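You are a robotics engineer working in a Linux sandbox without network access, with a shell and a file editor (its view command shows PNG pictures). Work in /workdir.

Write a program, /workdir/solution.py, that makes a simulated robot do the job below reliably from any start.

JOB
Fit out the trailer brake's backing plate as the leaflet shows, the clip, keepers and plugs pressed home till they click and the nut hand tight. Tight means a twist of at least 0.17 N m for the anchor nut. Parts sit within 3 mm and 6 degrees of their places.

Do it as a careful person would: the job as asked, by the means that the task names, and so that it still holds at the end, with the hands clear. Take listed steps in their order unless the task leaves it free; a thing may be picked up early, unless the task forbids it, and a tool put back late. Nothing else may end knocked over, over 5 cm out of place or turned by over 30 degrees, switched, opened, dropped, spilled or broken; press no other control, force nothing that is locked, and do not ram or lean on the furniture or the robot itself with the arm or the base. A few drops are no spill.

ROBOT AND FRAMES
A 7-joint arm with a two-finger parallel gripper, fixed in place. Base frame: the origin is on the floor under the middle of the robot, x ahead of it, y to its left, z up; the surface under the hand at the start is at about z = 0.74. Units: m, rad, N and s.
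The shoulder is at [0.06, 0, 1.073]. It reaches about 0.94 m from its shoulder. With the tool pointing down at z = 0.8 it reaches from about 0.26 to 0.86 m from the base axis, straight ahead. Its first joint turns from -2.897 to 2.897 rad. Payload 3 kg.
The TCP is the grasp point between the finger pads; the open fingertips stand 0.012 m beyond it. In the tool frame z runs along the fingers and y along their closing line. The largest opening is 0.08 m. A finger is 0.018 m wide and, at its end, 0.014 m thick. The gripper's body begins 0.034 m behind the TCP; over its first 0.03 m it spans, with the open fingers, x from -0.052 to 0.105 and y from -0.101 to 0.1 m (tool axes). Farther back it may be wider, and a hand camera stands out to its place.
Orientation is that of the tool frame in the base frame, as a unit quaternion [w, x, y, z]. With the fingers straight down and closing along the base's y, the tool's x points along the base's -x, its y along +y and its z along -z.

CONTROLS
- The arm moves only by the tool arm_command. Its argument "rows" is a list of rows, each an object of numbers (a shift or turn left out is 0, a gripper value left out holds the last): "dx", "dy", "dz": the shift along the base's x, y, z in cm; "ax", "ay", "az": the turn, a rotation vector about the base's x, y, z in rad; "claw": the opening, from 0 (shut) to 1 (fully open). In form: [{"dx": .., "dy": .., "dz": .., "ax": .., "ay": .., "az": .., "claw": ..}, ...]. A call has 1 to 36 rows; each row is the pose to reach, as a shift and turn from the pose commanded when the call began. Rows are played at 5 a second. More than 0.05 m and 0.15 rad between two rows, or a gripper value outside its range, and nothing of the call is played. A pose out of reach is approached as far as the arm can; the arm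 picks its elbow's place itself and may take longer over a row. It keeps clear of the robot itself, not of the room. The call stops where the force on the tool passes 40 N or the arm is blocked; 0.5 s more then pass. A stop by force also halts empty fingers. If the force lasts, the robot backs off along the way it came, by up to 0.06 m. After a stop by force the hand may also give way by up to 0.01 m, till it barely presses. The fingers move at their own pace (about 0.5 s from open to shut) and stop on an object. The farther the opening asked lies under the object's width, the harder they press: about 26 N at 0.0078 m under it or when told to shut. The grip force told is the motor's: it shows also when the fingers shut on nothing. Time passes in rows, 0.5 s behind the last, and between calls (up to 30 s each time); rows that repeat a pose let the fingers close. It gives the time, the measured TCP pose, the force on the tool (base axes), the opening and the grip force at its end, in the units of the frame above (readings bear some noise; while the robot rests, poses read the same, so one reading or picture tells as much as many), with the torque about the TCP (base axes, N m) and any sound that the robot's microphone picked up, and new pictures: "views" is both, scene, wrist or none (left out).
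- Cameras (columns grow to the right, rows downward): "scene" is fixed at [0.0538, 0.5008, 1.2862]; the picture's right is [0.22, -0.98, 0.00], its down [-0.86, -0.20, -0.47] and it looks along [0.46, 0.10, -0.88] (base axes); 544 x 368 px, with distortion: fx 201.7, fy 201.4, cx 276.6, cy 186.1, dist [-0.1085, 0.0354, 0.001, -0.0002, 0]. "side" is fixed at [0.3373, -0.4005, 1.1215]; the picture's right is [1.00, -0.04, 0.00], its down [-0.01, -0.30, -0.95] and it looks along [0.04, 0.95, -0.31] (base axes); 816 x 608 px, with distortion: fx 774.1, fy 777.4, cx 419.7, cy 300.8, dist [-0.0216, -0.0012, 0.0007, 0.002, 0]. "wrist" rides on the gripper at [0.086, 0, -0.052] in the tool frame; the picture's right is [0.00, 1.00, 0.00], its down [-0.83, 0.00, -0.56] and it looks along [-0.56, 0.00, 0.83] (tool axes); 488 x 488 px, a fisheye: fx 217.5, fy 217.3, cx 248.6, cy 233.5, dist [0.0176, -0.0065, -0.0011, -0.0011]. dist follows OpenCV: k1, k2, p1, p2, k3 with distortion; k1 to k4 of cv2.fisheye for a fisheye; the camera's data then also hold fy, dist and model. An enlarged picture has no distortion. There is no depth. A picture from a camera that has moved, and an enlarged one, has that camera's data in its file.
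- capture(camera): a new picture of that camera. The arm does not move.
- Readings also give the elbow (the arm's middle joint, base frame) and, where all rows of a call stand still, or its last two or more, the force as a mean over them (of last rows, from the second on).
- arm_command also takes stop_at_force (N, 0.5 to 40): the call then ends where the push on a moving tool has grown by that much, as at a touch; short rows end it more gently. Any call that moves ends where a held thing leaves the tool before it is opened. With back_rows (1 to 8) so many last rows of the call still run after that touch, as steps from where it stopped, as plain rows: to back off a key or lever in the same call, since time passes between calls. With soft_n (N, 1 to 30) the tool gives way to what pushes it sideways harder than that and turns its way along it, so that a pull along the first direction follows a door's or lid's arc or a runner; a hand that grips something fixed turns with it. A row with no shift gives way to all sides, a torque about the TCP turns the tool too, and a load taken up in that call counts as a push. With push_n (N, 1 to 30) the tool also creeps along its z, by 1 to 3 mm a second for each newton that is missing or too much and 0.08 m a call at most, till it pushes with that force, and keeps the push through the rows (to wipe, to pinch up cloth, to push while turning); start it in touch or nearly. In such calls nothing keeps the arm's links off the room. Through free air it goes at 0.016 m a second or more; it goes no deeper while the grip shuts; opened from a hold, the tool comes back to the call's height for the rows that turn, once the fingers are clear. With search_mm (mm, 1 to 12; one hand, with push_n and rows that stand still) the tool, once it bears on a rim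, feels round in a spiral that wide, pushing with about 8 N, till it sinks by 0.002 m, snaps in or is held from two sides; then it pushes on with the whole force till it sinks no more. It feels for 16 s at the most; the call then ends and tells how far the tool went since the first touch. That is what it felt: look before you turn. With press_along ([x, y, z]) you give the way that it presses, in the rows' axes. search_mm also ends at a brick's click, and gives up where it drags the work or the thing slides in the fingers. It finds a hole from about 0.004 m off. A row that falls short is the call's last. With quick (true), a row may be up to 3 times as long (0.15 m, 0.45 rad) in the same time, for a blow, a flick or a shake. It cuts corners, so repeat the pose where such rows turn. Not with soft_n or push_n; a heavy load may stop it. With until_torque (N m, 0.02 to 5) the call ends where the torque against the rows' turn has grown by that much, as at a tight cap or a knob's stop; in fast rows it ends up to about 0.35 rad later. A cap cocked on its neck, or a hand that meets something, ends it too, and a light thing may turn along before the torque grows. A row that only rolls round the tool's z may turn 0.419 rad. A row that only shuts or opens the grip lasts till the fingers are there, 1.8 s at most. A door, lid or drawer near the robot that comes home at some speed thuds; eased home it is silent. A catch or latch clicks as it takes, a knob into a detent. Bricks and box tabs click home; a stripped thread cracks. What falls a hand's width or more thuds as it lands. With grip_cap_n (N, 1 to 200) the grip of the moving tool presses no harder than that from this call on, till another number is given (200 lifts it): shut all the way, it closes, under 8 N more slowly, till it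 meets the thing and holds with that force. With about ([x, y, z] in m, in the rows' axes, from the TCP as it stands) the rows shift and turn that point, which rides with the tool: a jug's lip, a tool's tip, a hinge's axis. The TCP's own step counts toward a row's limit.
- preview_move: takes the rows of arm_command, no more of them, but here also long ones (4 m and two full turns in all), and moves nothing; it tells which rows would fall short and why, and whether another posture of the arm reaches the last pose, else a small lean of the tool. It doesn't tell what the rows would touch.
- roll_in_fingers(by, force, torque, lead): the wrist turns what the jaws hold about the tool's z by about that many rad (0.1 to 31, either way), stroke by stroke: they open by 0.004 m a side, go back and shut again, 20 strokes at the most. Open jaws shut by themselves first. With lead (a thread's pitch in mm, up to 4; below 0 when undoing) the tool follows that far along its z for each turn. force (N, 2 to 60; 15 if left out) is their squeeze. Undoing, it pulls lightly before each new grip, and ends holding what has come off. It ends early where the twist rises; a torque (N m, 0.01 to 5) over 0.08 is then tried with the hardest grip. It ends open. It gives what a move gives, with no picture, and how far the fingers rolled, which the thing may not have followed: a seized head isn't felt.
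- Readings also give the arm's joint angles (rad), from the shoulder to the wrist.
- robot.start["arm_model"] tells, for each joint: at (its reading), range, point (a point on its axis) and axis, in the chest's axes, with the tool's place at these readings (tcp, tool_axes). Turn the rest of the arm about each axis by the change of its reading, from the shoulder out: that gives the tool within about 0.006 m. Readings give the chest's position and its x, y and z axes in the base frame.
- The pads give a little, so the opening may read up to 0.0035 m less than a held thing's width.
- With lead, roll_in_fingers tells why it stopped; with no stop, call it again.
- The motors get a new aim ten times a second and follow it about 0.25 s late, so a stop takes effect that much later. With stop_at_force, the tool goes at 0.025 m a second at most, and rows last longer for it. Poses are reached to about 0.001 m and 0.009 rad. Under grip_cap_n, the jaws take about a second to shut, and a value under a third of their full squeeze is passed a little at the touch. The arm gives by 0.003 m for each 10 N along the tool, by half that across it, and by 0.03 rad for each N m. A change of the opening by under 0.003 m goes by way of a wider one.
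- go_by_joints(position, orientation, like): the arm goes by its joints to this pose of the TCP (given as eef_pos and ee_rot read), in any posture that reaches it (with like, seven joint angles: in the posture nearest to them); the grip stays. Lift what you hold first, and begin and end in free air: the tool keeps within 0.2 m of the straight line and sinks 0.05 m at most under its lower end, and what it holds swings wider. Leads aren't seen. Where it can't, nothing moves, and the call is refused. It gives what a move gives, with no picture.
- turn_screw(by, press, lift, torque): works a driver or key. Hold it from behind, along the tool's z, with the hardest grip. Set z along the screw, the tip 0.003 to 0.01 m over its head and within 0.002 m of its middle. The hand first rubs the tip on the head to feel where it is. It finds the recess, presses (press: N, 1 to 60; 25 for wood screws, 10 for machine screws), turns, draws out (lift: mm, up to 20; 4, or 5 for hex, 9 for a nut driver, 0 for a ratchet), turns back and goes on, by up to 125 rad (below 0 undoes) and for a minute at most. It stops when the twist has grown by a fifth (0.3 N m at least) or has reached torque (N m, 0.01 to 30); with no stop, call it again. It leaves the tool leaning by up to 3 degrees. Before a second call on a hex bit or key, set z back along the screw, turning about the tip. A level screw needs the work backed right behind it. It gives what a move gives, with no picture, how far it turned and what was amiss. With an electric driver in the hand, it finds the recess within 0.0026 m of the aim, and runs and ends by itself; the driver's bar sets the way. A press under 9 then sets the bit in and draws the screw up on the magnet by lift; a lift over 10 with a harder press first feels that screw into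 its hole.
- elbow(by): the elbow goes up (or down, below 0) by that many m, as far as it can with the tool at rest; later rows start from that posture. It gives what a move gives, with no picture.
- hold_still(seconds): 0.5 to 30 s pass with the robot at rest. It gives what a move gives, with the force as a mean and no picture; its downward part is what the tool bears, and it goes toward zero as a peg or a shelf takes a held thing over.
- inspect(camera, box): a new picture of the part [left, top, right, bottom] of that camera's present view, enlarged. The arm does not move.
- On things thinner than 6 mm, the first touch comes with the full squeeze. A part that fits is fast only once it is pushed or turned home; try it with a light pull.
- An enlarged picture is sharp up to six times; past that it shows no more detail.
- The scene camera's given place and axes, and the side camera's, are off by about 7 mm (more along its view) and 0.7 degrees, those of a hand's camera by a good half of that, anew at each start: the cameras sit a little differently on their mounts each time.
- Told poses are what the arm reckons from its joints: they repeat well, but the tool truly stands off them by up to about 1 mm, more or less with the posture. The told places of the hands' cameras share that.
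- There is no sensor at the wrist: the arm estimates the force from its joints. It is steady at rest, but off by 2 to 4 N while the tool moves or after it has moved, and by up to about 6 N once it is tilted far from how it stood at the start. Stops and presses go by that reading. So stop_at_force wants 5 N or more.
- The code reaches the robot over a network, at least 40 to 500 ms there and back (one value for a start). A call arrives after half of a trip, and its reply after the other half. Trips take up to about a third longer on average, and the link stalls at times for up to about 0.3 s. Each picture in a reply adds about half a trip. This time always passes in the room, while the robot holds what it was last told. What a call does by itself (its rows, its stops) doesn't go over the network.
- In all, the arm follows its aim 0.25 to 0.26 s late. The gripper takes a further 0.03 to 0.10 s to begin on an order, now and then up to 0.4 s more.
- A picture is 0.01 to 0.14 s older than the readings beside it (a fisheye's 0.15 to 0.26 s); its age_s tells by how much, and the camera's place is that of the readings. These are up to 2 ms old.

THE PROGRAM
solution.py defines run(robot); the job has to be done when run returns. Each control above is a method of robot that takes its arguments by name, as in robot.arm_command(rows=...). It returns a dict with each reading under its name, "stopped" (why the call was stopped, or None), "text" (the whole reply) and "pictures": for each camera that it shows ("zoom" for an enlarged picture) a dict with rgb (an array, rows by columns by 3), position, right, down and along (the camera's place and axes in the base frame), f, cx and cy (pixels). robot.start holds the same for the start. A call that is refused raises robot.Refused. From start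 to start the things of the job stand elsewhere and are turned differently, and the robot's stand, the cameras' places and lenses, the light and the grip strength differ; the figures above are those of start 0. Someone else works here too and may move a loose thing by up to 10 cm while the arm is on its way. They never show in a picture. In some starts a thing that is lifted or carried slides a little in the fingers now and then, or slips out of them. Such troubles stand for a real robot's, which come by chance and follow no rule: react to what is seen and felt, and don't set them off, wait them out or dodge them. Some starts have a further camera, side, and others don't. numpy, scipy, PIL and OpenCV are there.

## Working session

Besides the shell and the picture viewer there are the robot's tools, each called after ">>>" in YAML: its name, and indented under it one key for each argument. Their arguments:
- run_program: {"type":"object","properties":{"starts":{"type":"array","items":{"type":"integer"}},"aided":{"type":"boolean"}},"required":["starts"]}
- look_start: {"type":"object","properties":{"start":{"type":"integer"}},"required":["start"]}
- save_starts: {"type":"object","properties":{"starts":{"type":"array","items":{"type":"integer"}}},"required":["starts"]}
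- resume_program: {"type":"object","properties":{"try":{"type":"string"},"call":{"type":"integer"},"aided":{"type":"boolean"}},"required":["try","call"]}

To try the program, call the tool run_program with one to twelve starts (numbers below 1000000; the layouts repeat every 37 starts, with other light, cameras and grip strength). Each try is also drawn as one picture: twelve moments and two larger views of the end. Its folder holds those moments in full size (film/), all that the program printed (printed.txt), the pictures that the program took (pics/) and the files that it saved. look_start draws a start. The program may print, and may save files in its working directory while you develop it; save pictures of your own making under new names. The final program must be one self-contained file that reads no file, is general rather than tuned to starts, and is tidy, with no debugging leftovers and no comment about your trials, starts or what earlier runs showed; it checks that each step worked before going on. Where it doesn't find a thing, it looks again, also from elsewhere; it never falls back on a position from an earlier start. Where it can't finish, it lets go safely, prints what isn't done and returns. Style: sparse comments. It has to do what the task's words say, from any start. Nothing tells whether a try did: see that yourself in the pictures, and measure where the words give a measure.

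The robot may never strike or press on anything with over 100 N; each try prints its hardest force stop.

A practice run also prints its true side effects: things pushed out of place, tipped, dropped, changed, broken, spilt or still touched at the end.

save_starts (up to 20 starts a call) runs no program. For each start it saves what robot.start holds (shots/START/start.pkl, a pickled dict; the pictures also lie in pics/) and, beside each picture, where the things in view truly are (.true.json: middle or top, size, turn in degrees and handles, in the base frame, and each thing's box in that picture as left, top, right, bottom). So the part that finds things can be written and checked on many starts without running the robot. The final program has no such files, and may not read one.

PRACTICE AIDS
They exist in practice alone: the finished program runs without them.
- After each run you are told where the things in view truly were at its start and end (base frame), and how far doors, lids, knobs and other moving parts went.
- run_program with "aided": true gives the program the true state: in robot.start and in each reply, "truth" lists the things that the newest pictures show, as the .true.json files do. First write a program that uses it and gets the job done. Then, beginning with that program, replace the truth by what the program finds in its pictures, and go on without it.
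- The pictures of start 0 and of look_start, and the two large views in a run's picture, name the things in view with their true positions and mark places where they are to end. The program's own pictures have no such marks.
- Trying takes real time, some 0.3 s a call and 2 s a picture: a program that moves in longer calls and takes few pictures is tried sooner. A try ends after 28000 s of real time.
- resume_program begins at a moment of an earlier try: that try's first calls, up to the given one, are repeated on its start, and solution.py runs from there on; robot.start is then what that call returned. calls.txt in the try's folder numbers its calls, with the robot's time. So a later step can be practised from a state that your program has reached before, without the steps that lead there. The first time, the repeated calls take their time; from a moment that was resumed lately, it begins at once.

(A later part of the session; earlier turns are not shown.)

View /workdir/tmp/s.png

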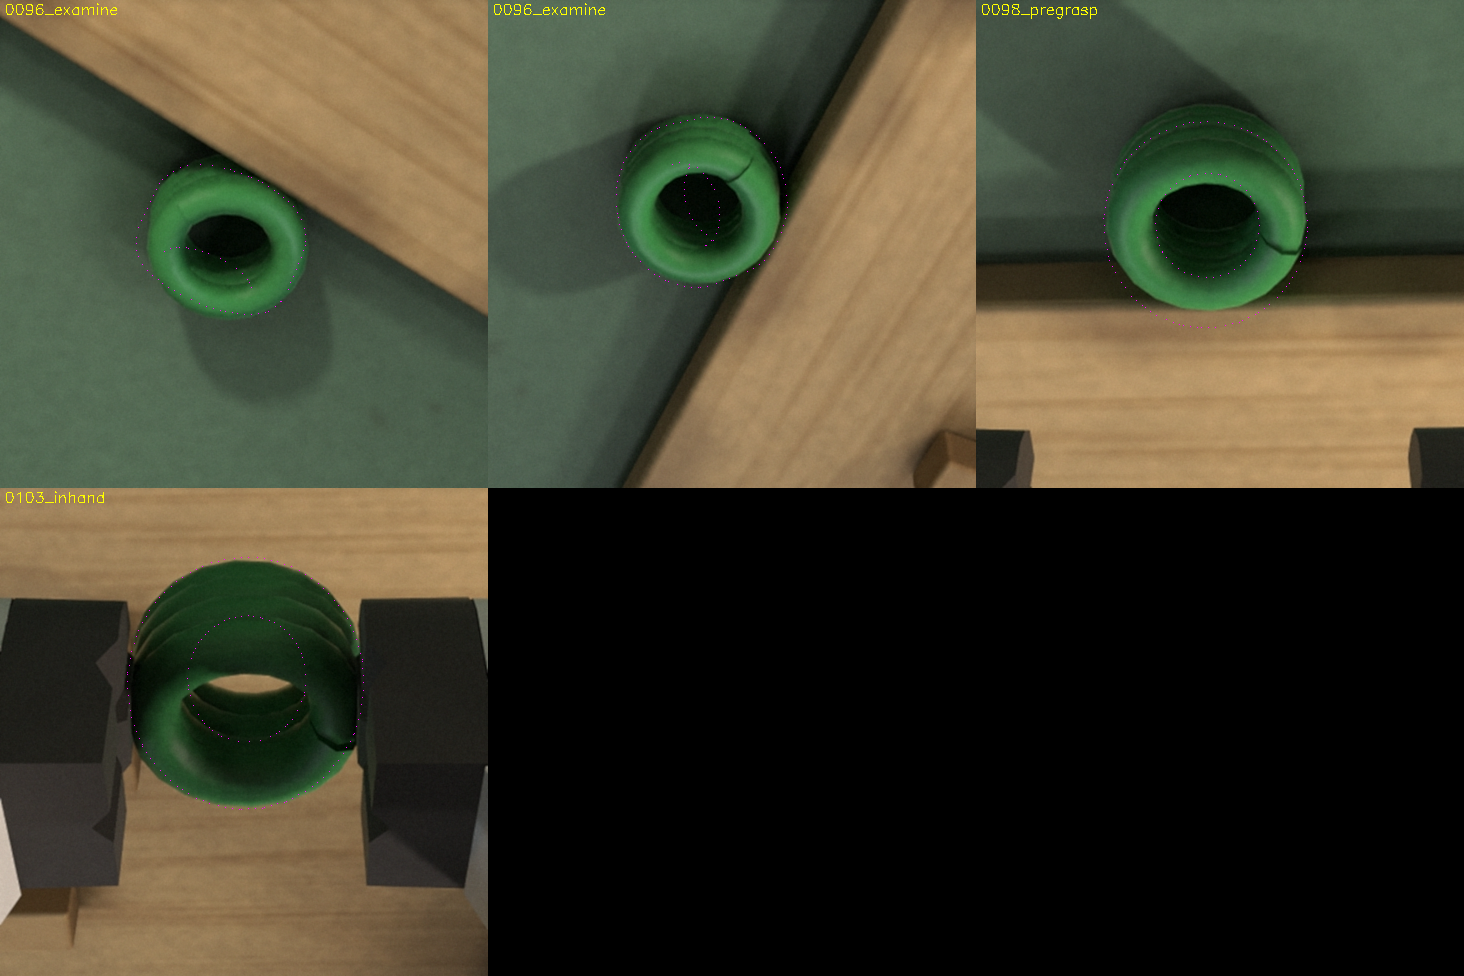

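```bash
cd /workdir; cat src/a_geo.py
```

```text
"""Fits out the trailer brake's backing plate, guided by the wrist camera."""
import functools
import itertools

import cv2
import numpy as np
from scipy.spatial import ConvexHull
from scipy.spatial.transform import Rotation

MM = 1e-3
X, Y, Z = np.eye(3)


# ---------------------------------------------------------------- poses

def rot(vec):
    return cv2.Rodrigues(np.asarray(vec, float))[0]


def rotvec(R):
    return Rotation.from_matrix(R).as_rotvec()


def pose(p=(0, 0, 0), R=None):
    T = np.eye(4)
    T[:3, 3] = p
    if R is not None:
        T[:3, :3] = R
    return T


def inv(T):
    return pose(-T[:3, :3].T @ T[:3, 3], T[:3, :3].T)


def apply(T, points):
    return np.asarray(points, float) @ T[:3, :3].T + T[:3, 3]


def shifted(T, by):
    return pose(T[:3, 3] + by, T[:3, :3])


def nudged(T, x):
    """T shifted by x[:3] and turned about its own origin by x[3:], in the outer axes."""
    return pose(T[:3, 3] + x[:3], rot(x[3:]) @ T[:3, :3])


def difference(T, T0):
    return np.r_[T[:3, 3] - T0[:3, 3], rotvec(T[:3, :3] @ T0[:3, :3].T)]


def norm(v):
    return np.linalg.norm(v, axis=-1)


def unit(v):
    return v / np.maximum(norm(v), 1e-12)[..., None]


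def heading(angle):
    return np.array([np.cos(angle), np.sin(angle), 0.0])


def bearing(v):
    return np.arctan2(v[1], v[0])


def wrap(angle):
    return (angle + np.pi) % (2 * np.pi) - np.pi


def angle_between(a, b):
    return np.arctan2(norm(np.cross(a, b)), np.dot(a, b))


def swing(a, b):
    """The shortest rotation that takes direction a to direction b."""
    axis = np.cross(a, b)
    if norm(axis) < 1e-9:
        axis = np.cross(a, X if abs(a[0]) < 0.9 else Y)
    return rot(unit(axis) * angle_between(a, b))


# ---------------------------------------------------------------- shapes

class Shape:
    """A mesh of quads with the edges that can show in a picture."""

    def __init__(self, pieces, materials="steel"):
        self.materials = set(materials.split())
        verts, quads, edges, sides, lines = [], [], [], [], []
        nv = nq = 0
        for v, q, drawn in pieces:
            keep = norm(np.cross(v[q[:, 2]] - v[q[:, 0]], v[q[:, 3]] - v[q[:, 1]])) > 1e-14
            q = q[keep]
            owners = {}
            for i, quad in enumerate(q.tolist()):
                for a, b in zip(quad, quad[1:] + quad[:1]):
                    owners.setdefault((min(a, b), max(a, b)), []).append(i)
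            for (a, b), faces in owners.items():
                edges.append((a + nv, b + nv))
                sides.append((faces[0] + nq, faces[-1] + nq))
                lines.append(drawn(a, b))
            verts.append(v)
            quads.append(q + nv)
            nv, nq = nv + len(v), nq + len(q)
        self.verts, self.quads = np.vstack(verts), np.vstack(quads)
        self.edges, self.sides, self.lines = np.array(edges), np.array(sides), np.array(lines)
        corner = self.verts[self.quads]
        self.normals = unit(np.cross(corner[:, 2] - corner[:, 0], corner[:, 3] - corner[:, 1]))
        self.offsets = (self.normals * corner[:, 0]).sum(1)

    def facing(self, eye):
        return self.normals @ eye > self.offsets

    def cloud(self, gap):
        """Points spread over the surface, at most gap apart."""
        points = []
        for a, b, c, d in self.verts[self.quads]:
            s = np.linspace(0, 1, int(max(norm(b - a), norm(c - d)) / gap) + 2)[:, None, None]
            t = np.linspace(0, 1, int(max(norm(d - a), norm(c - b)) / gap) + 2)[None, :, None]
            points.append(((a + s * (b - a)) * (1 - t) + (d + s * (c - d)) * t).reshape(-1, 3))
        points = np.vstack(points)
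        return points[np.unique(np.round(points / (0.7 * gap)), axis=0, return_index=True)[1]]


def lathe(profile, at=(0, 0), n=32, arc=None, smooth=False):
    """A counter-clockwise (radius, height) outline in mm, turned about z; arc is in degrees."""
    profile = np.array(profile, float)
    m = len(profile)
    angles = np.radians(np.linspace(*(arc or (0, 360)), n + 1))[:n + bool(arc)]
    v = np.array([[at[0] + r * np.cos(a), at[1] + r * np.sin(a), z] for a in angles for r, z in profile])
    k = len(angles)
    q = [(i * m + j, (i + 1) % k * m + j, (i + 1) % k * m + (j + 1) % m, i * m + (j + 1) % m)
         for i in range(n) for j in range(m)]
    if arc:
        q += [(0, 1, 2, 3), (n * m + 3, n * m + 2, n * m + 1, n * m)]

    def drawn(a, b):
        if a // m != b // m:
            return not smooth
        return a // m in (0, n) if arc else n <= 6 and profile[a % m, 1] != profile[b % m, 1]
    return v * MM, np.array(q), drawn


def ring(inner, outer, low, high, **how):
    return lathe([(inner, low), (outer, low), (outer, high), (inner, high)], **how)


def rod(radius, low, high, chamfer=0.0, **how):
    top = [(radius, high - chamfer), (radius - chamfer, high)] if chamfer else [(radius, high)]
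    return lathe([(0, low), (radius, low)] + top + [(0, high)], **how)


def block(xs, ys, zs):
    v = np.array([(x, y, z) for x in sorted(xs) for y in sorted(ys) for z in sorted(zs)], float)
    q = [(0, 1, 3, 2), (4, 6, 7, 5), (0, 4, 5, 1), (2, 3, 7, 6), (0, 2, 6, 4), (1, 5, 7, 3)]
    return v * MM, np.array(q), lambda a, b: True


def moved(T, pieces):
    return [(apply(T, v), q, drawn) for v, q, drawn in pieces]


# ---------------------------------------------------------------- pictures and fitting

class View:
    """A wrist picture with the camera's told pose."""

    def __init__(self, picture):
        self.rgb = np.asarray(picture["rgb"])
        axes = np.array([picture["right"], picture["down"], picture["along"]], float).T
        self.told = pose(picture["position"], Rotation.from_matrix(axes).as_matrix())
        self.focal = np.array([picture["f"], picture.get("fy", picture["f"])])
        self.centre = np.array([picture["cx"], picture["cy"]], float)
        self.dist = np.array(picture["dist"][:4]) if picture.get("model") == "fisheye" else None
        self.size = np.array(self.rgb.shape[1::-1])
        self.cam = self.told
        self.known = np.ones(self.size[::-1], bool)
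        self.white = np.full(3, 128.0)
        self.hand = self.covered = None
        self.blockers = []
        self.blurred = {}

    def pixels(self, c):
        """Pixel places of points given in the camera's frame."""
        if self.dist is None:
            return c[..., :2] / np.maximum(c[..., 2:], 1e-4) * self.focal + self.centre
        r = norm(c[..., :2])
        a = np.arctan2(r, c[..., 2])
        bent = a * (1 + a ** 2 * np.polyval(self.dist[::-1], np.minimum(a, 1.3) ** 2))
        return c[..., :2] * (bent / np.maximum(r, 1e-9))[..., None] * self.focal + self.centre

    def project(self, points):
        return self.pixels(apply(inv(self.cam), points))

    def rays(self, px):
        m = (np.asarray(px, float) - self.centre) / self.focal
        if self.dist is not None:
            bent = np.maximum(norm(m), 1e-9)
            a = bent
            for _ in range(5):
                a = bent / (1 + a ** 2 * np.polyval(self.dist[::-1], np.minimum(a, 1.3) ** 2))
            m = m * (np.tan(np.minimum(a, 1.4)) / bent)[..., None]
        return unit(np.concatenate([m, np.ones_like(m[..., :1])], -1)) @ self.cam[:3, :3].T

    def on_level(self, px, z):
        d = self.rays(px)
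        return self.cam[:3, 3] + d * ((z - self.cam[2, 3]) / np.minimum(d[..., 2:], -1e-3))

    def inside(self, px, margin=3):
        return ((px > margin) & (px < self.size - 1 - margin)).all(-1)

    def tones(self, blur):
        if blur not in self.blurred:
            self.blurred[blur] = np.log(cv2.GaussianBlur(self.rgb.astype(np.float32), (0, 0), blur) + 12)
        return self.blurred[blur]

    def sees(self, points, margin=3):
        """Which points lie in the picture and not behind the hand."""
        local = apply(inv(self.cam), points)
        px = self.pixels(local)
        if self.covered is None:
            hand = silhouette(self, *self.hand) if self.hand else np.zeros(self.size[::-1], bool)
            self.covered = cv2.dilate(hand.astype(np.uint8), np.ones((7, 7)))
        free = sample(self.covered, px.reshape(1, -1, 2) if px.ndim < 3 else px).reshape(px.shape[:-1]) == 0
        return self.inside(px, margin) & (local[..., 2] > 0.4 * norm(local)) & free

    def facing(self, centre, radius, scale):
        """The view turned straight at a point and resampled to scale metres a pixel."""
        ray = centre - self.cam[:3, 3]
        R = swing(self.cam[:3, 2], ray) @ self.cam[:3, :3]
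        half = int(radius / scale)
        grid = np.mgrid[-half:half + 1, -half:half + 1][::-1].transpose(1, 2, 0) * scale
        px = self.project(centre + grid @ R[:, :2].T)
        shrink = norm(px[half, half + 1] - px[half, half])
        source = cv2.GaussianBlur(self.rgb, (0, 0), 0.4 * shrink) if shrink > 1.5 else self.rgb
        view = View(dict(rgb=sample(source, px), position=self.cam[:3, 3], right=R[:, 0], down=R[:, 1],
                         along=R[:, 2], f=norm(ray) / scale, cx=half, cy=half))
        view.hand, view.blockers, view.white = self.hand, self.blockers, self.white
        view.known = self.inside(px, 1)
        return view


def sample(image, px):
    px = px.astype(np.float32)
    return cv2.remap(image, px[..., 0], px[..., 1], cv2.INTER_LINEAR, borderMode=cv2.BORDER_REPLICATE)


def hidden(points, shape, T, slack=0.5 * MM):
    """Which points the shape at T hides from an eye at the origin."""
    front = shape.facing(inv(T)[:3, 3])
    corners = apply(T, shape.verts)[shape.quads[front]]
    ahead = corners[..., 2].max(1) > 2 * MM
    corners, normals = corners[ahead], shape.normals[front][ahead] @ T[:3, :3].T
    flat = corners[..., :2] / np.maximum(corners[..., 2:], 1 * MM)
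    p = points[:, :2] / np.maximum(points[:, 2:], 1 * MM)
    low, high = flat.min(1), flat.max(1)
    i, j = np.nonzero((p[:, :1] > low[:, 0]) & (p[:, :1] < high[:, 0])
                      & (p[:, 1:] > low[:, 1]) & (p[:, 1:] < high[:, 1]))
    spoke = flat[j] - p[i, None]
    onward = np.roll(spoke, -1, 1)
    within = (spoke[..., 0] * onward[..., 1] - spoke[..., 1] * onward[..., 0] <= 1e-14).all(1)
    behind = ((corners[j, 0] - points[i]) * normals[j]).sum(1) > 0.2 * slack
    result = np.zeros(len(points), bool)
    result[i[within & behind]] = True
    return result


def outline(view, shape, T, spacing):
    """Visible points on the shape's edges, in its own frame: edge numbers and fractions."""
    C = inv(view.cam) @ T
    front = shape.facing(inv(C)[:3, 3])[shape.sides]
    index = np.nonzero((front[:, 0] != front[:, 1]) | (shape.lines & front[:, 0]))[0]
    ends = apply(C, shape.verts)[shape.edges[index]]
    px = view.pixels(ends)
    length = np.minimum(norm(px[:, 1] - px[:, 0]), 1500) * (ends[..., 2].min(1) > 5 * MM)
    total = np.cumsum(length)
    marks = np.arange(spacing / 2, total[-1], spacing)
    k = np.searchsorted(total, marks)
    t = 1 - (total[k] - marks) / length[k]
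    points = ends[k, 0] + t[:, None] * (ends[k, 1] - ends[k, 0])
    px = view.pixels(points)
    keep = np.nonzero(view.inside(px))[0]
    keep = keep[view.known[px[keep, 1].astype(int), px[keep, 0].astype(int)]]
    for other, place in [(shape, T)] + [view.hand] * bool(view.hand) + view.blockers:
        keep = keep[~hidden(points[keep], other, inv(view.cam) @ place)]
    return index[k[keep]], t[keep]


def edge_points(shape, index, t):
    a, b = shape.verts[shape.edges[index, 0]], shape.verts[shape.edges[index, 1]]
    return a + t[:, None] * (b - a), unit(b - a)


def edge_pixels(view, T, points, tangents):
    px = view.project(apply(T, points))
    along = unit(view.project(apply(T, points + 0.1 * MM * tangents)) - px)
    return px, along[:, ::-1] * [-1, 1]


def contrast(view, px, normal, steps, blur):
    """The strength of the picture's edges across each normal, at the given offsets."""
    image = view.tones(blur)
    spots = px[:, None] + normal[:, None] * steps[None, :, None]
    across, along = normal[:, None] * blur, normal[:, None, ::-1] * [-1, 1] * blur
    rise = sum(sample(image, spots + across + s * along) - sample(image, spots - across + s * along)
               for s in (-1.5, 0, 1.5)) / 3
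    drift = sample(image, spots + along) - sample(image, spots - along)
    grey = rise.mean(-1, keepdims=True)
    strength = np.sqrt(grey[..., 0] ** 2 + 3 * ((rise - grey) ** 2).sum(-1))
    return np.maximum(strength - 0.7 * np.abs(drift.mean(-1)), 0)


def match_edges(view, px, normal, reach):
    """For each point, the offset to the likeliest edge within reach, and its weight."""
    blur = 0.8 if reach <= 5 else 1.3 if reach <= 12 else 2.2
    steps = np.arange(-reach, reach + 0.01, blur * 0.625)
    s = contrast(view, px, normal, steps, blur)
    mid = s[:, 1:-1]
    worth = mid / (mid + 0.08) * ((mid >= s[:, :-2]) & (mid >= s[:, 2:]))
    k = (worth * np.exp(-0.8 * (steps[1:-1] / reach) ** 2)).argmax(1)
    rows = np.arange(len(px))
    left, top, right = s[rows, k], s[rows, k + 1], s[rows, k + 2]
    between = np.clip(0.5 * (right - left) / np.maximum(2 * top - left - right, 1e-6), -0.5, 0.5)
    return steps[k + 1] + between * (steps[1] - steps[0]), worth[rows, k] ** 2


def edge_terms(view, shape, T, reach, spacing=4.0, with_camera=False):
    """Edge offsets in pixels, their weights, and how they change with the pose (and camera)."""
    points, tangents = edge_points(shape, *outline(view, shape, T, spacing))
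    if len(points) < 4:
        return np.zeros(0), np.zeros(0), np.zeros((0, 12 if with_camera else 6))
    px, normal = edge_pixels(view, T, points, tangents)
    offset, weight = match_edges(view, px, normal, reach)
    tiny = 1e-5 * np.eye(6)
    frames = [inv(view.cam) @ nudged(T, e) for e in tiny]
    if with_camera:
        frames += [inv(view.cam @ nudged(np.eye(4), e)) @ T for e in tiny]
    slopes = [((view.pixels(apply(C, points)) - px) * normal).sum(1) / 1e-5 for C in frames]
    return offset, weight, np.array(slopes).T


def in_axes(T, sigma):
    """The spread of a pose, given along the axes of T."""
    return np.kron(np.eye(2), T[:3, :3]) * sigma


def robust_step(terms, reach, strayed, sigma):
    offset, weight, J = (np.concatenate(t) for t in zip(*terms))
    root = np.diag(sigma) if np.ndim(sigma) == 1 else sigma
    firmness = np.linalg.inv(root @ root.T)
    step = np.zeros(J.shape[1])
    for k in range(5):
        w = 0.25 * weight / (1 + ((offset - J @ step) / (0.3 * reach)) ** 2) ** (1 + k // 3)
        w /= max(1.0, reach / 4) ** 2
        step = np.linalg.solve((J.T * w) @ J + firmness, J.T @ (w * offset) - firmness @ strayed)
    return step


def refine(views, shape, T, reaches, sigma, prior=None, spacing=4.0):
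    """The pose near T that lays the shape's edges on the pictures' edges."""
    prior = T if prior is None else prior
    for reach in reaches:
        terms = [edge_terms(v, shape, T, reach, spacing) for v in views]
        T = nudged(T, robust_step(terms, reach, difference(T, prior), sigma))
    return T


def support(view, shape, T, slack=1.5):
    """The share of the shape's visible edges that the picture shows, and their number."""
    points, tangents = edge_points(shape, *outline(view, shape, T, 3.0))
    if len(points) < 8:
        return 0.0, 0
    px, normal = edge_pixels(view, T, points, tangents)
    steps = np.arange(-12, 13) * 0.25 * slack
    s = contrast(view, px, normal, steps, 1.0)
    near = s[:, 8:17].max(1)
    lift = np.maximum(near - 0.6 * np.minimum(s[:, :3].mean(1), s[:, -3:].mean(1)), 0)
    peaked = np.minimum(near / np.maximum(s.max(1), 1e-6), 1) ** 2
    return float((peaked * lift ** 2 / (lift ** 2 + 0.04 ** 2)).mean()), len(points)


def silhouette(view, shape, T, frontal=0.0):
    """The mask of the pixels that the shape covers; with frontal, only by faces turned that much to the camera."""
    C = inv(view.cam) @ T
    eye = inv(C)[:3, 3]
    corners = apply(C, shape.verts)[shape.quads[shape.normals @ eye - shape.offsets > frontal * norm(eye)]]
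    corners = corners[corners[..., 2].min(1) > 2 * MM]
    mask = np.zeros(view.size[::-1], np.uint8)
    for quad in np.round(np.clip(view.pixels(corners), -4000, 4000) * 8).astype(np.int32):
        cv2.fillConvexPoly(mask, quad, 1, shift=3)
    return mask > 0
```

```bash
cd /workdir; cat src/b_models.py src/c_arm.py
```

```text
# ---------------------------------------------------------------- the brake
# Plate frame, in mm: origin in the middle of the plate's face, y toward its TOP mark.

TABLE_TO_PLATE = 20.7 * MM
TABLE, BOARD = -TABLE_TO_PLATE, -11.7 * MM
BOARD_X, BOARD_Y = (-0.399, 0.399), (-0.179, 0.147)
TABLE_X, TABLE_Y = (-0.58, 0.62), (-0.217, 0.55)
WALL_X, SILL_X, SILL_Y, SILL_TOP = 0.635, 0.585, 0.0, 0.22
PLATE_RADIUS = 0.135
HOLD_PINS = [(-98.6, 0.0), (98.6, 0.0)]
SHOE_PINS = [(-62.0, 79.4), (62.0, 79.4)]
SOCKETS = [(50.6, 35.4), (59.7, -16.0)]
GUIDES = [(-38.4, -26.9), (-59.6, -41.7)]
LEVER_PIN, POST, STUD, CRADLE = (-15.5, 57.95), (0.0, -60.0), (0.0, 101.8), (0.0, -103.5)


def cradle(x, y, z):
    pieces = []
    for side in (-1, 1):
        xs = (x + 4.9 * side, x + 11 * side)
        pieces.append(block(xs, (y - 11.7, y + 11.7), (z, z + 11)))
        for end in (-1, 1):
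            pieces.append(block(xs, (y + 7.8 * end, y + 11.7 * end), (z + 11, z + 20)))
            pieces.append(block(xs, (y + 10.4 * end, y + 11.7 * end), (z + 20, z + 24.4)))
    return pieces


def plate_pieces():
    pieces = [ring(35.6, 131.7, -0.1, 0, n=40), ring(131.9, 134.9, -3, 5.5, n=32),
              rod(16.1, 0, 22.2, at=STUD), rod(6.25, 22.2, 41.8, 1.2, at=STUD, n=24),
              rod(4.55, 0, 24.1, 1.2, at=LEVER_PIN, n=24)]
    for at in HOLD_PINS:
        pieces += [rod(9.05, 0, 18.5, at=at, n=24), rod(3.15, 18.5, 58.2, 0.85, at=at, n=16)]
    for at in SHOE_PINS:
        pieces += [rod(9.05, 0, 18.5, at=at, n=24), rod(5.0, 18.5, 30.2, 1.2, at=at, n=24)]
    pieces += [ring(6.3, 10.9, 0, 7.8, at=at) for at in SOCKETS]
    pieces += [lathe([(0, 0), (2.95, 0), (2.95, 10), (1.1, 14), (0, 14)], at=at, n=12) for at in GUIDES]
    return pieces + cradle(*CRADLE, 0)


def holder_pieces():
    """The wooden rests and pegs of the kit's board."""
    low, high = BOARD / MM, BOARD / MM + 8
    pieces = cradle(301, -141, low) + [block((163, 177), (-154, -97), (low, high)),
                                       rod(4.2, low, low + 10, at=(-170, -75), n=12)]
    for x in (168, 215):
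        pieces += [ring(6.3, 10, low, high, at=(x, -55), n=16), rod(2.7, low, low + 10, at=(x, 55), n=8),
                   block((x - 5, x + 5), (94, 127), (low, high))]
    for angle in (130, 180, 258):
        pieces += moved(pose((-0.1595, 0.0495, 0), rot(np.radians(angle) * Z)), [block((43, 74), (-5, 5), (low, high))])
    return pieces


def coil(inner, outer, height, bend):
    h, c = height / 2, bend
    right = [(outer - c, -h), (outer - 0.3 * c, 0.3 * c - h), (outer, c - h),
             (outer, h - c), (outer - 0.3 * c, h - 0.3 * c), (outer - c, h)]
    return [lathe(right + [(inner + outer - r, z) for r, z in right[::-1]], smooth=True)]


def cap(outer, inner, height, depth):
    h = height / 2
    return [lathe([(inner, -h), (outer, -h), (outer, h - 0.8), (outer - 0.8, h), (0, h), (0, depth - h),
                   (inner, depth - h)])]


def hexagon(flats, bore, height):
    r, h = flats / 2, height / 2
    v, q, drawn = lathe([(bore, -h), (r, -h), (r, 1 - h), (r, h - 1), (r, h), (bore, h)], n=24)
    side = np.isin(np.arange(len(v)) % 6, (2, 3))
    v[side, :2] /= np.cos(np.arctan2(v[side, 1], v[side, 0]) % (np.pi / 3) - np.pi / 6)[:, None]
    return [(v, q, lambda a, b: a % 6 in (0, 1, 4, 5) if a // 6 != b // 6 else a % 24 == 2 and b == a + 1)]


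def shoe(side, lining):
    def arc(a, b):
        return (a, b) if side > 0 else (180 - b, 180 - a)
    pin = side > 0
    return [ring(84.8, 118.2, 18.5, 21.6, arc=arc(-64.9, 78), n=28),
            ring(118.2, 120.3, 0, 39.8, arc=arc(-63.3, 70.1), n=28),
            ring(120.3, 125.2, 0.8, 39, arc=arc(*lining), n=28),
            ring(3.73, 3.74, 18.5, 21.62, at=HOLD_PINS[pin], n=16),
            ring(5.62, 5.63, 18.5, 21.62, at=SHOE_PINS[pin], n=16)]


PLATE = Shape(plate_pieces())
CENTRE_RING = ring(35.6, 35.7, -0.1, 0, n=40)
PLATE_FITTINGS = Shape([CENTRE_RING] + plate_pieces()[1:])
PLATE_CENTRE = Shape([CENTRE_RING])
PLATE_ROUGHLY = Shape([CENTRE_RING] + [ring(6.3, 10.9, 7.7, 7.8, at=at) for at in SOCKETS])
HOLDERS = Shape(holder_pieces())
LEAFLET = Shape([block((-210, 210), (0, 190), (0, 1))]
                + moved(pose(R=rot(np.pi / 3 * X)), [block((-210, 210), (0, 297), (-2, 0))]))


class Kind:
    """A sort of part. Round ones are centred, with z up their axis; the others lie in the plate's frame."""

    def __init__(self, name, pieces, materials, count=1, round_=True, reversible=False, tilts=(0, 180)):
        self.name, self.materials, self.count = name, materials.split(), count
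        self.round, self.reversible, self.tilts = round_, reversible, tilts
        self.shape = Shape(pieces, materials)
        self.cloud = self.shape.cloud(0.9 * MM if round_ else 1.3 * MM)
        self.sparse = self.cloud[::len(self.cloud) // 500 + 1]
        self.middle = (self.cloud.min(0) + self.cloud.max(0)) / 2
        self.centred = Shape(moved(pose(-self.middle), pieces))
        self.radius = norm(self.cloud - self.middle).max()
        self.scale = 0.006 * np.sqrt(self.radius)
        self.templates = {}
        self.lining = self.cloud[(abs(norm(self.cloud[:, :2]) - 0.123) < MM) & (self.cloud[:, 2] > 0.038)][::5]


KINDS = {kind.name: kind for kind in [
    Kind("brown shoe", shoe(-1, (-40, 56.1)), "dark steel", round_=False),
    Kind("grey shoe", shoe(1, (-58, 66.2)), "dark steel", round_=False),
    Kind("lever", [ring(50.9, 68.9, 0, 8, arc=(112, 263), n=24), ring(5.1, 11, 0, 8, at=LEVER_PIN),
                   rod(12, 0, 8, at=POST), rod(5.05, 8, 51, 1.2, at=POST, n=24)], "gold", round_=False),
    Kind("magnet", [lathe([(5.6, -10), (24.9, -10), (24.9, 9), (23, 10), (18.8, 10), (11.05, 10), (6.8, 10),
                           (5.6, 8.8)], n=48)], "copper steel dark"),
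    Kind("adjuster", [lathe([(0, -39.8), (6.2, -39.8), (7, -39), (7, -2.9), (13.7, -2.9), (13.7, 2.9), (7, 2.9),
                             (7, 39), (6.2, 39.8), (0, 39.8)])], "steel gold", reversible=True, tilts=(60, 90)),
    Kind("washer", [ring(6.85, 21.95, -1.6, 1.6, n=48)], "steel", reversible=True, tilts=(0, 50)),
    Kind("keeper", cap(10.95, 3.9, 10.8, 8.5), "gold", count=2),
    Kind("plug", [lathe([(0, -9.5), (5, -9.5), (5.75, -8.7), (5.75, -2.45), (10.95, -2.45), (10.95, 7.5), (9, 9.5),
                         (0, 9.5)])], "dark", count=2),
    Kind("red spring", coil(4.0, 8.45, 21.6, 1.9), "red", count=2, reversible=True, tilts=(0, 90)),
    Kind("green spring", coil(5.8, 10.9, 12.2, 2.4), "green", reversible=True, tilts=(0, 90)),
    Kind("seat", [ring(3.7, 10.95, -2.7, 2.7)], "steel", count=2, reversible=True, tilts=(0, 90)),
    Kind("clip", cap(9.0, 5.8, 13.6, 10.8), "steel"),
    Kind("nut", hexagon(22.2, 6.5, 12), "steel", reversible=True, tilts=(0, 90)),
]}


# ---------------------------------------------------------------- the hand, in the tool frame

CAMERA_PITCH = np.arctan2(0.5626, 0.8267)
CAMERA_MOUNT = pose((0.0865, 0, -0.052), rot(-CAMERA_PITCH * Y) @ rot(np.pi / 2 * Z))
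FINGERTIP = 12 * MM
FULLY_OPEN = 0.08
PALM = [block((-19, 19), (-101, 101), (-50, -34)), block((-27, 27), (-101, 101), (-108, -50))]


def finger_pieces(side, gap):
    y = gap / 2 / MM
    return [block((-9, 9), (side * y, side * (y + 14)), (-5.5, 12)),
            block((-10, 10), (side * (y + 8), side * (y + 20)), (-13, -5.5)),
            block((-10.5, 10.5), (side * (y + 12), side * (y + 26)), (-34, -13))]


def hand_shape(gap):
    """What of the hand can stand in the wrist camera's view."""
    return Shape(finger_pieces(1, gap - 1.5 * MM) + finger_pieces(-1, gap - 1.5 * MM) + PALM)


FINGER_POINTS = Shape(finger_pieces(1, 0)).cloud(3 * MM)
BODY_POINTS = Shape([block((-21, 21), (-103, 103), (-50, -32)), block((-29, 29), (-103, 103), (-108, -50)),
                     block((-54, -27), (-27, 27), (-82, -42)), block((-46, 46), (-50, 50), (-200, -108)),
                     block((-55, 55), (-55, 55), (-285, -200)),
                     block((27, 70), (-7, 7), (-105, -62))]
                    + moved(CAMERA_MOUNT, [block((-15, 15), (-12, 15), (-28, 2))])).cloud(7 * MM)


@functools.cache
def hand_points(*gaps):
    """Points on the hand with the fingers at each of these openings, and the corners among them."""
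    points = np.vstack([(FINGER_POINTS + gap / 2 * Y) * [1, side, 1] for gap in gaps for side in (-1, 1)] + [BODY_POINTS])
    return points, points[ConvexHull(points).vertices]


# ---------------------------------------------------------------- the arm

UPPER_ARM, FOREARM, FOREARM_KINK, WRIST_OFFSET, HAND_LENGTH = 0.3266, 0.3928, 0.211, 0.088, 0.207
STRAIGHT_DOWN = np.diag([-1.0, 1.0, -1.0])


def attitude(yaw, lean=(0, 0, 0)):
    """Fingers down with the camera looking toward yaw, then turned by the rotation vector lean."""
    return rot(lean) @ rot(yaw * Z) @ STRAIGHT_DOWN


def viewpoint(at, distance, slant, yaw, tilt):
    """The tool pose whose camera sees a point from that far and that slant, looking toward yaw."""
    R = attitude(yaw) @ rot(tilt * Y)
    return pose(at + distance * (np.cos(slant) * Z - np.sin(slant) * heading(yaw)) - R @ CAMERA_MOUNT[:3, 3], R)


def yaw_and_lean(R):
    upright = swing(-Z, R[:, 2])
    return bearing(-(upright.T @ R)[:, 0]), rotvec(upright)


def short_steps(A, B):
    """Poses that lead from A to B within the limits of a row."""
    d = difference(B, A)
    n = int(max(norm(d[:3]) / 0.048, norm(d[3:]) / 0.147)) + 1
    return [nudged(A, d * k / n) for k in range(1, n)] + [B]


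class Arm:
    """Moves the tool to absolute poses, in the frame of the wrist camera's told places."""

    def __init__(self, robot):
        self.robot = robot
        start = robot.start
        model = start["arm_model"]
        self.shoulder = np.array(start["chest position"]) + model["point"][1]
        self.roll_range = model["range"][6]
        self.offsets = []
        self.mount_error, self.white = np.eye(4), np.full(3, 128.0)
        self.claw = FULLY_OPEN
        self.clicked = False
        self.read(start)
        self.aim = self.at

    def read(self, reply):
        w, x, y, z = reply["ee_rot"]
        self.told = pose(reply["eef_pos"], Rotation.from_quat([x, y, z, w]).as_matrix())
        self.at = nudged(self.told, np.mean(self.offsets[-12:], 0)) if self.offsets else self.told
        self.force = np.array(reply["force"], float)
        self.opening, self.squeeze = reply["opening"], reply["grip_force"]
        self.twist, self.roll = reply["joint angles"][2], reply["joint angles"][6]
        self.stopped = reply["stopped"]
        self.clicked |= any(line.startswith("heard") and ("snap" in line or "click" in line)
                            for line in reply["text"].splitlines())

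    def posture(self, T):
        """Spare reach (m) of the elbow-up posture for a tool pose, and its wrist's bend, sway and roll (rad)."""
        axis = T[:3, 2]
        hub = T[:3, 3] - HAND_LENGTH * axis - self.shoulder
        out = outward = unit(np.cross(axis, np.cross(Z, hub)))
        across = np.cross(axis, outward)
        for _ in range(5):
            wrist = hub - WRIST_OFFSET * out
            span = norm(wrist)
            inner = np.arccos(np.clip((span ** 2 + FOREARM ** 2 - UPPER_ARM ** 2) / (2 * span * FOREARM), -1, 1))
            pitch = np.arcsin(wrist[2] / span) - inner - FOREARM_KINK
            forearm = np.cos(pitch) * unit(wrist * [1, 1, 0]) + np.sin(pitch) * Z
            bend = np.arctan2(forearm @ outward, forearm @ axis)
            sway = np.arctan2(forearm @ across, max(forearm @ outward, 0) + 0.1)
            out = rot(sway * axis) @ outward
        middle = np.mean(self.roll_range)
        roll = middle + wrap(np.arctan2(np.cross(out, -T[:3, 0]) @ axis, -out @ T[:3, 0]) - middle)
        return UPPER_ARM + FOREARM - span, bend, sway, roll

    def reaches(self, T, spare=0.004, slack=0.15):
        left, bend, sway, roll = self.posture(T)
        slack += 0.3 * abs(sway)
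        return (spare < left < 0.46 and bend > -0.3 and abs(sway) < (1.5 if bend > 0.2 else 0.9)
                and self.roll_range[0] + slack < roll < self.roll_range[1] - slack)

    def within_reach(self, T, spare=0.015):
        return shifted(T, unit((T[:3, 3] - self.shoulder) * [1, 1, 0]) * min(0, self.posture(T)[0] - spare))

    def roll_from(self, T, roll):
        """The tool's yaw counted from the arm's plane, unwrapped like the given roll."""
        return roll + wrap(bearing(T[:3, 3] - self.shoulder) - yaw_and_lean(T[:3, :3])[0] - roll)

    def between(self, A, B, roll_a):
        """A function of 0..1 that leads from pose A to B without winding the wrist past its stops."""
        a, b = self.roll_from(A, roll_a), self.roll_from(B, self.posture(B)[3])
        if norm(rotvec(B[:3, :3] @ A[:3, :3].T)) < 0.2:
            b = a + wrap(b - a)
        lean_a, lean_b = yaw_and_lean(A[:3, :3])[1], yaw_and_lean(B[:3, :3])[1]
        yaw_a, yaw_b = bearing(A[:3, 3] - self.shoulder) - a, bearing(B[:3, 3] - self.shoulder) - b

        out_a, out_b = ((T[:3, 3] - self.shoulder) * [1, 1, 0] for T in (A, B))
        far = norm(out_b - out_a) > 0.1

        def at(t):
            T = pose(A[:3, 3] + t * (B[:3, 3] - A[:3, 3]),
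                     attitude(yaw_a + t * (yaw_b - yaw_a), lean_a + t * (lean_b - lean_a)))
            out = out_a + t * (out_b - out_a)
            if far:
                T = shifted(T, unit(out) * max(0, min(0.4, norm(out_a), norm(out_b)) - norm(out)))
            if far or turn > 0.2:
                T = self.within_reach(T, 0.02 * min(1, 5 * t, 5 - 5 * t))
            return T if t < 1 else B
        turn = abs(yaw_b - yaw_a) + norm(lean_b - lean_a)
        return at, turn

    def route(self, waypoints, step=0.04, turn=0.135):
        poses, A, roll = [], self.aim, self.roll
        for B in waypoints:
            at, angle = self.between(A, B, roll)
            n = max(1, int(np.ceil(max(norm(B[:3, 3] - A[:3, 3]) / step, angle / turn))))
            marks = np.arange(1, n + 1) / n if n < 3 else np.r_[(np.arange(n) + 0.5) / n, 1]
            poses += [at(t) for t in marks] + [B] * (n > 2)
            A, roll = B, self.posture(B)[3]
        return poses

    def play(self, poses, claw=None, touching=False, **options):
        """Runs through the poses, one a row. True if nothing stopped the arm."""
        if claw is not None:
            self.claw = float(np.clip(claw, 0, FULLY_OPEN))
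        poses = [T for A, B in zip([self.aim] + poses, poses) for T in short_steps(A, B)]
        while poses:
            chunk = []
            for T in poses[:36]:
                d = difference(T, self.aim)
                if chunk and norm(d[3:]) > 2.9:
                    break
                chunk.append(dict(zip(("dx", "dy", "dz", "ax", "ay", "az"), (d * [100, 100, 100, 1, 1, 1]).tolist()),
                                  claw=self.claw / FULLY_OPEN))
            last, poses = poses[len(chunk) - 1], poses[len(chunk):]
            self.read(self.robot.arm_command(rows=chunk, **options))
            astray = not touching and norm(self.at[:3, 3] - last[:3, 3]) > 0.012
            self.aim = self.at if self.stopped or astray else last
            if self.stopped or astray:
                return False
        return True

    def go(self, *waypoints, step=0.04, turn=0.135, rest=0, **options):
        return self.play(self.route(waypoints, step, turn) + [waypoints[-1]] * rest, **options)

    def home_in(self, T):
        """Goes the last bit to T, correcting by the readings."""
        for _ in range(3):
            self.aim = self.at
            if norm(difference(T, self.at) * [1, 1, 0.5, 0.04, 0.04, 0.04]) < 0.3 * MM or not self.go(T, step=0.006, rest=1):
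                break

    def grip(self, width, **options):
        return self.play([self.aim] * 2, claw=width, touching=True, **options)

    def wait(self, seconds=0.5):
        self.read(self.robot.hold_still(seconds=seconds))

    def raise_elbow(self):
        if abs(self.twist) > 0.55:
            self.read(self.robot.elbow(by=0.25))

    def untwist(self):
        """Turns the upper arm back by half a turn, here in free air, if it has swung over."""
        x, y, z, w = Rotation.from_matrix(self.told[:3, :3]).as_quat().tolist()
        like = [bearing(self.at[:3, 3] - self.shoulder), 0, 0, 2.1, 0, 1.0, self.posture(self.at)[3]]
        try:
            self.read(self.robot.go_by_joints(position=self.told[:3, 3].tolist(), orientation=[w, x, y, z],
                                              like=[float(angle) for angle in like]))
        except self.robot.Refused as trouble:
            print(f"The arm keeps its posture: {trouble}")
        self.aim = self.at

    def camera(self, T=None):
        return (self.at if T is None else T) @ CAMERA_MOUNT @ self.mount_error

    def picture(self, points=None, margin=0.0):
        """A wrist picture: the whole view, or enlarged round the given points."""
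        if points is None:
            view = View(self.robot.capture(camera="wrist")["pictures"]["wrist"])
        else:
            lens = View(self.robot.start["pictures"]["wrist"])
            local = apply(inv(self.camera()), np.reshape(points, (-1, 3)))
            px = lens.pixels(local)
            pad = max(lens.focal[0] * margin / norm(local).mean(), 4)
            middle = np.clip((px.min(0) + px.max(0)) / 2, 60, lens.size - 60)
            half = np.clip(np.ptp(px, axis=0) / 2 + pad, 36, 170)
            box = np.r_[np.maximum(middle - half, 20), np.minimum(middle + half, lens.size - 20)]
            view = View(self.robot.inspect(camera="wrist", box=box.tolist())["pictures"]["zoom"])
        self.aim = self.at = view.tool = view.told @ inv(CAMERA_MOUNT)
        self.offsets.append(difference(self.at, self.told))
        view.cam = view.told @ self.mount_error
        view.hand, view.white = (hand_shape(self.opening), view.tool), self.white
        return view
```

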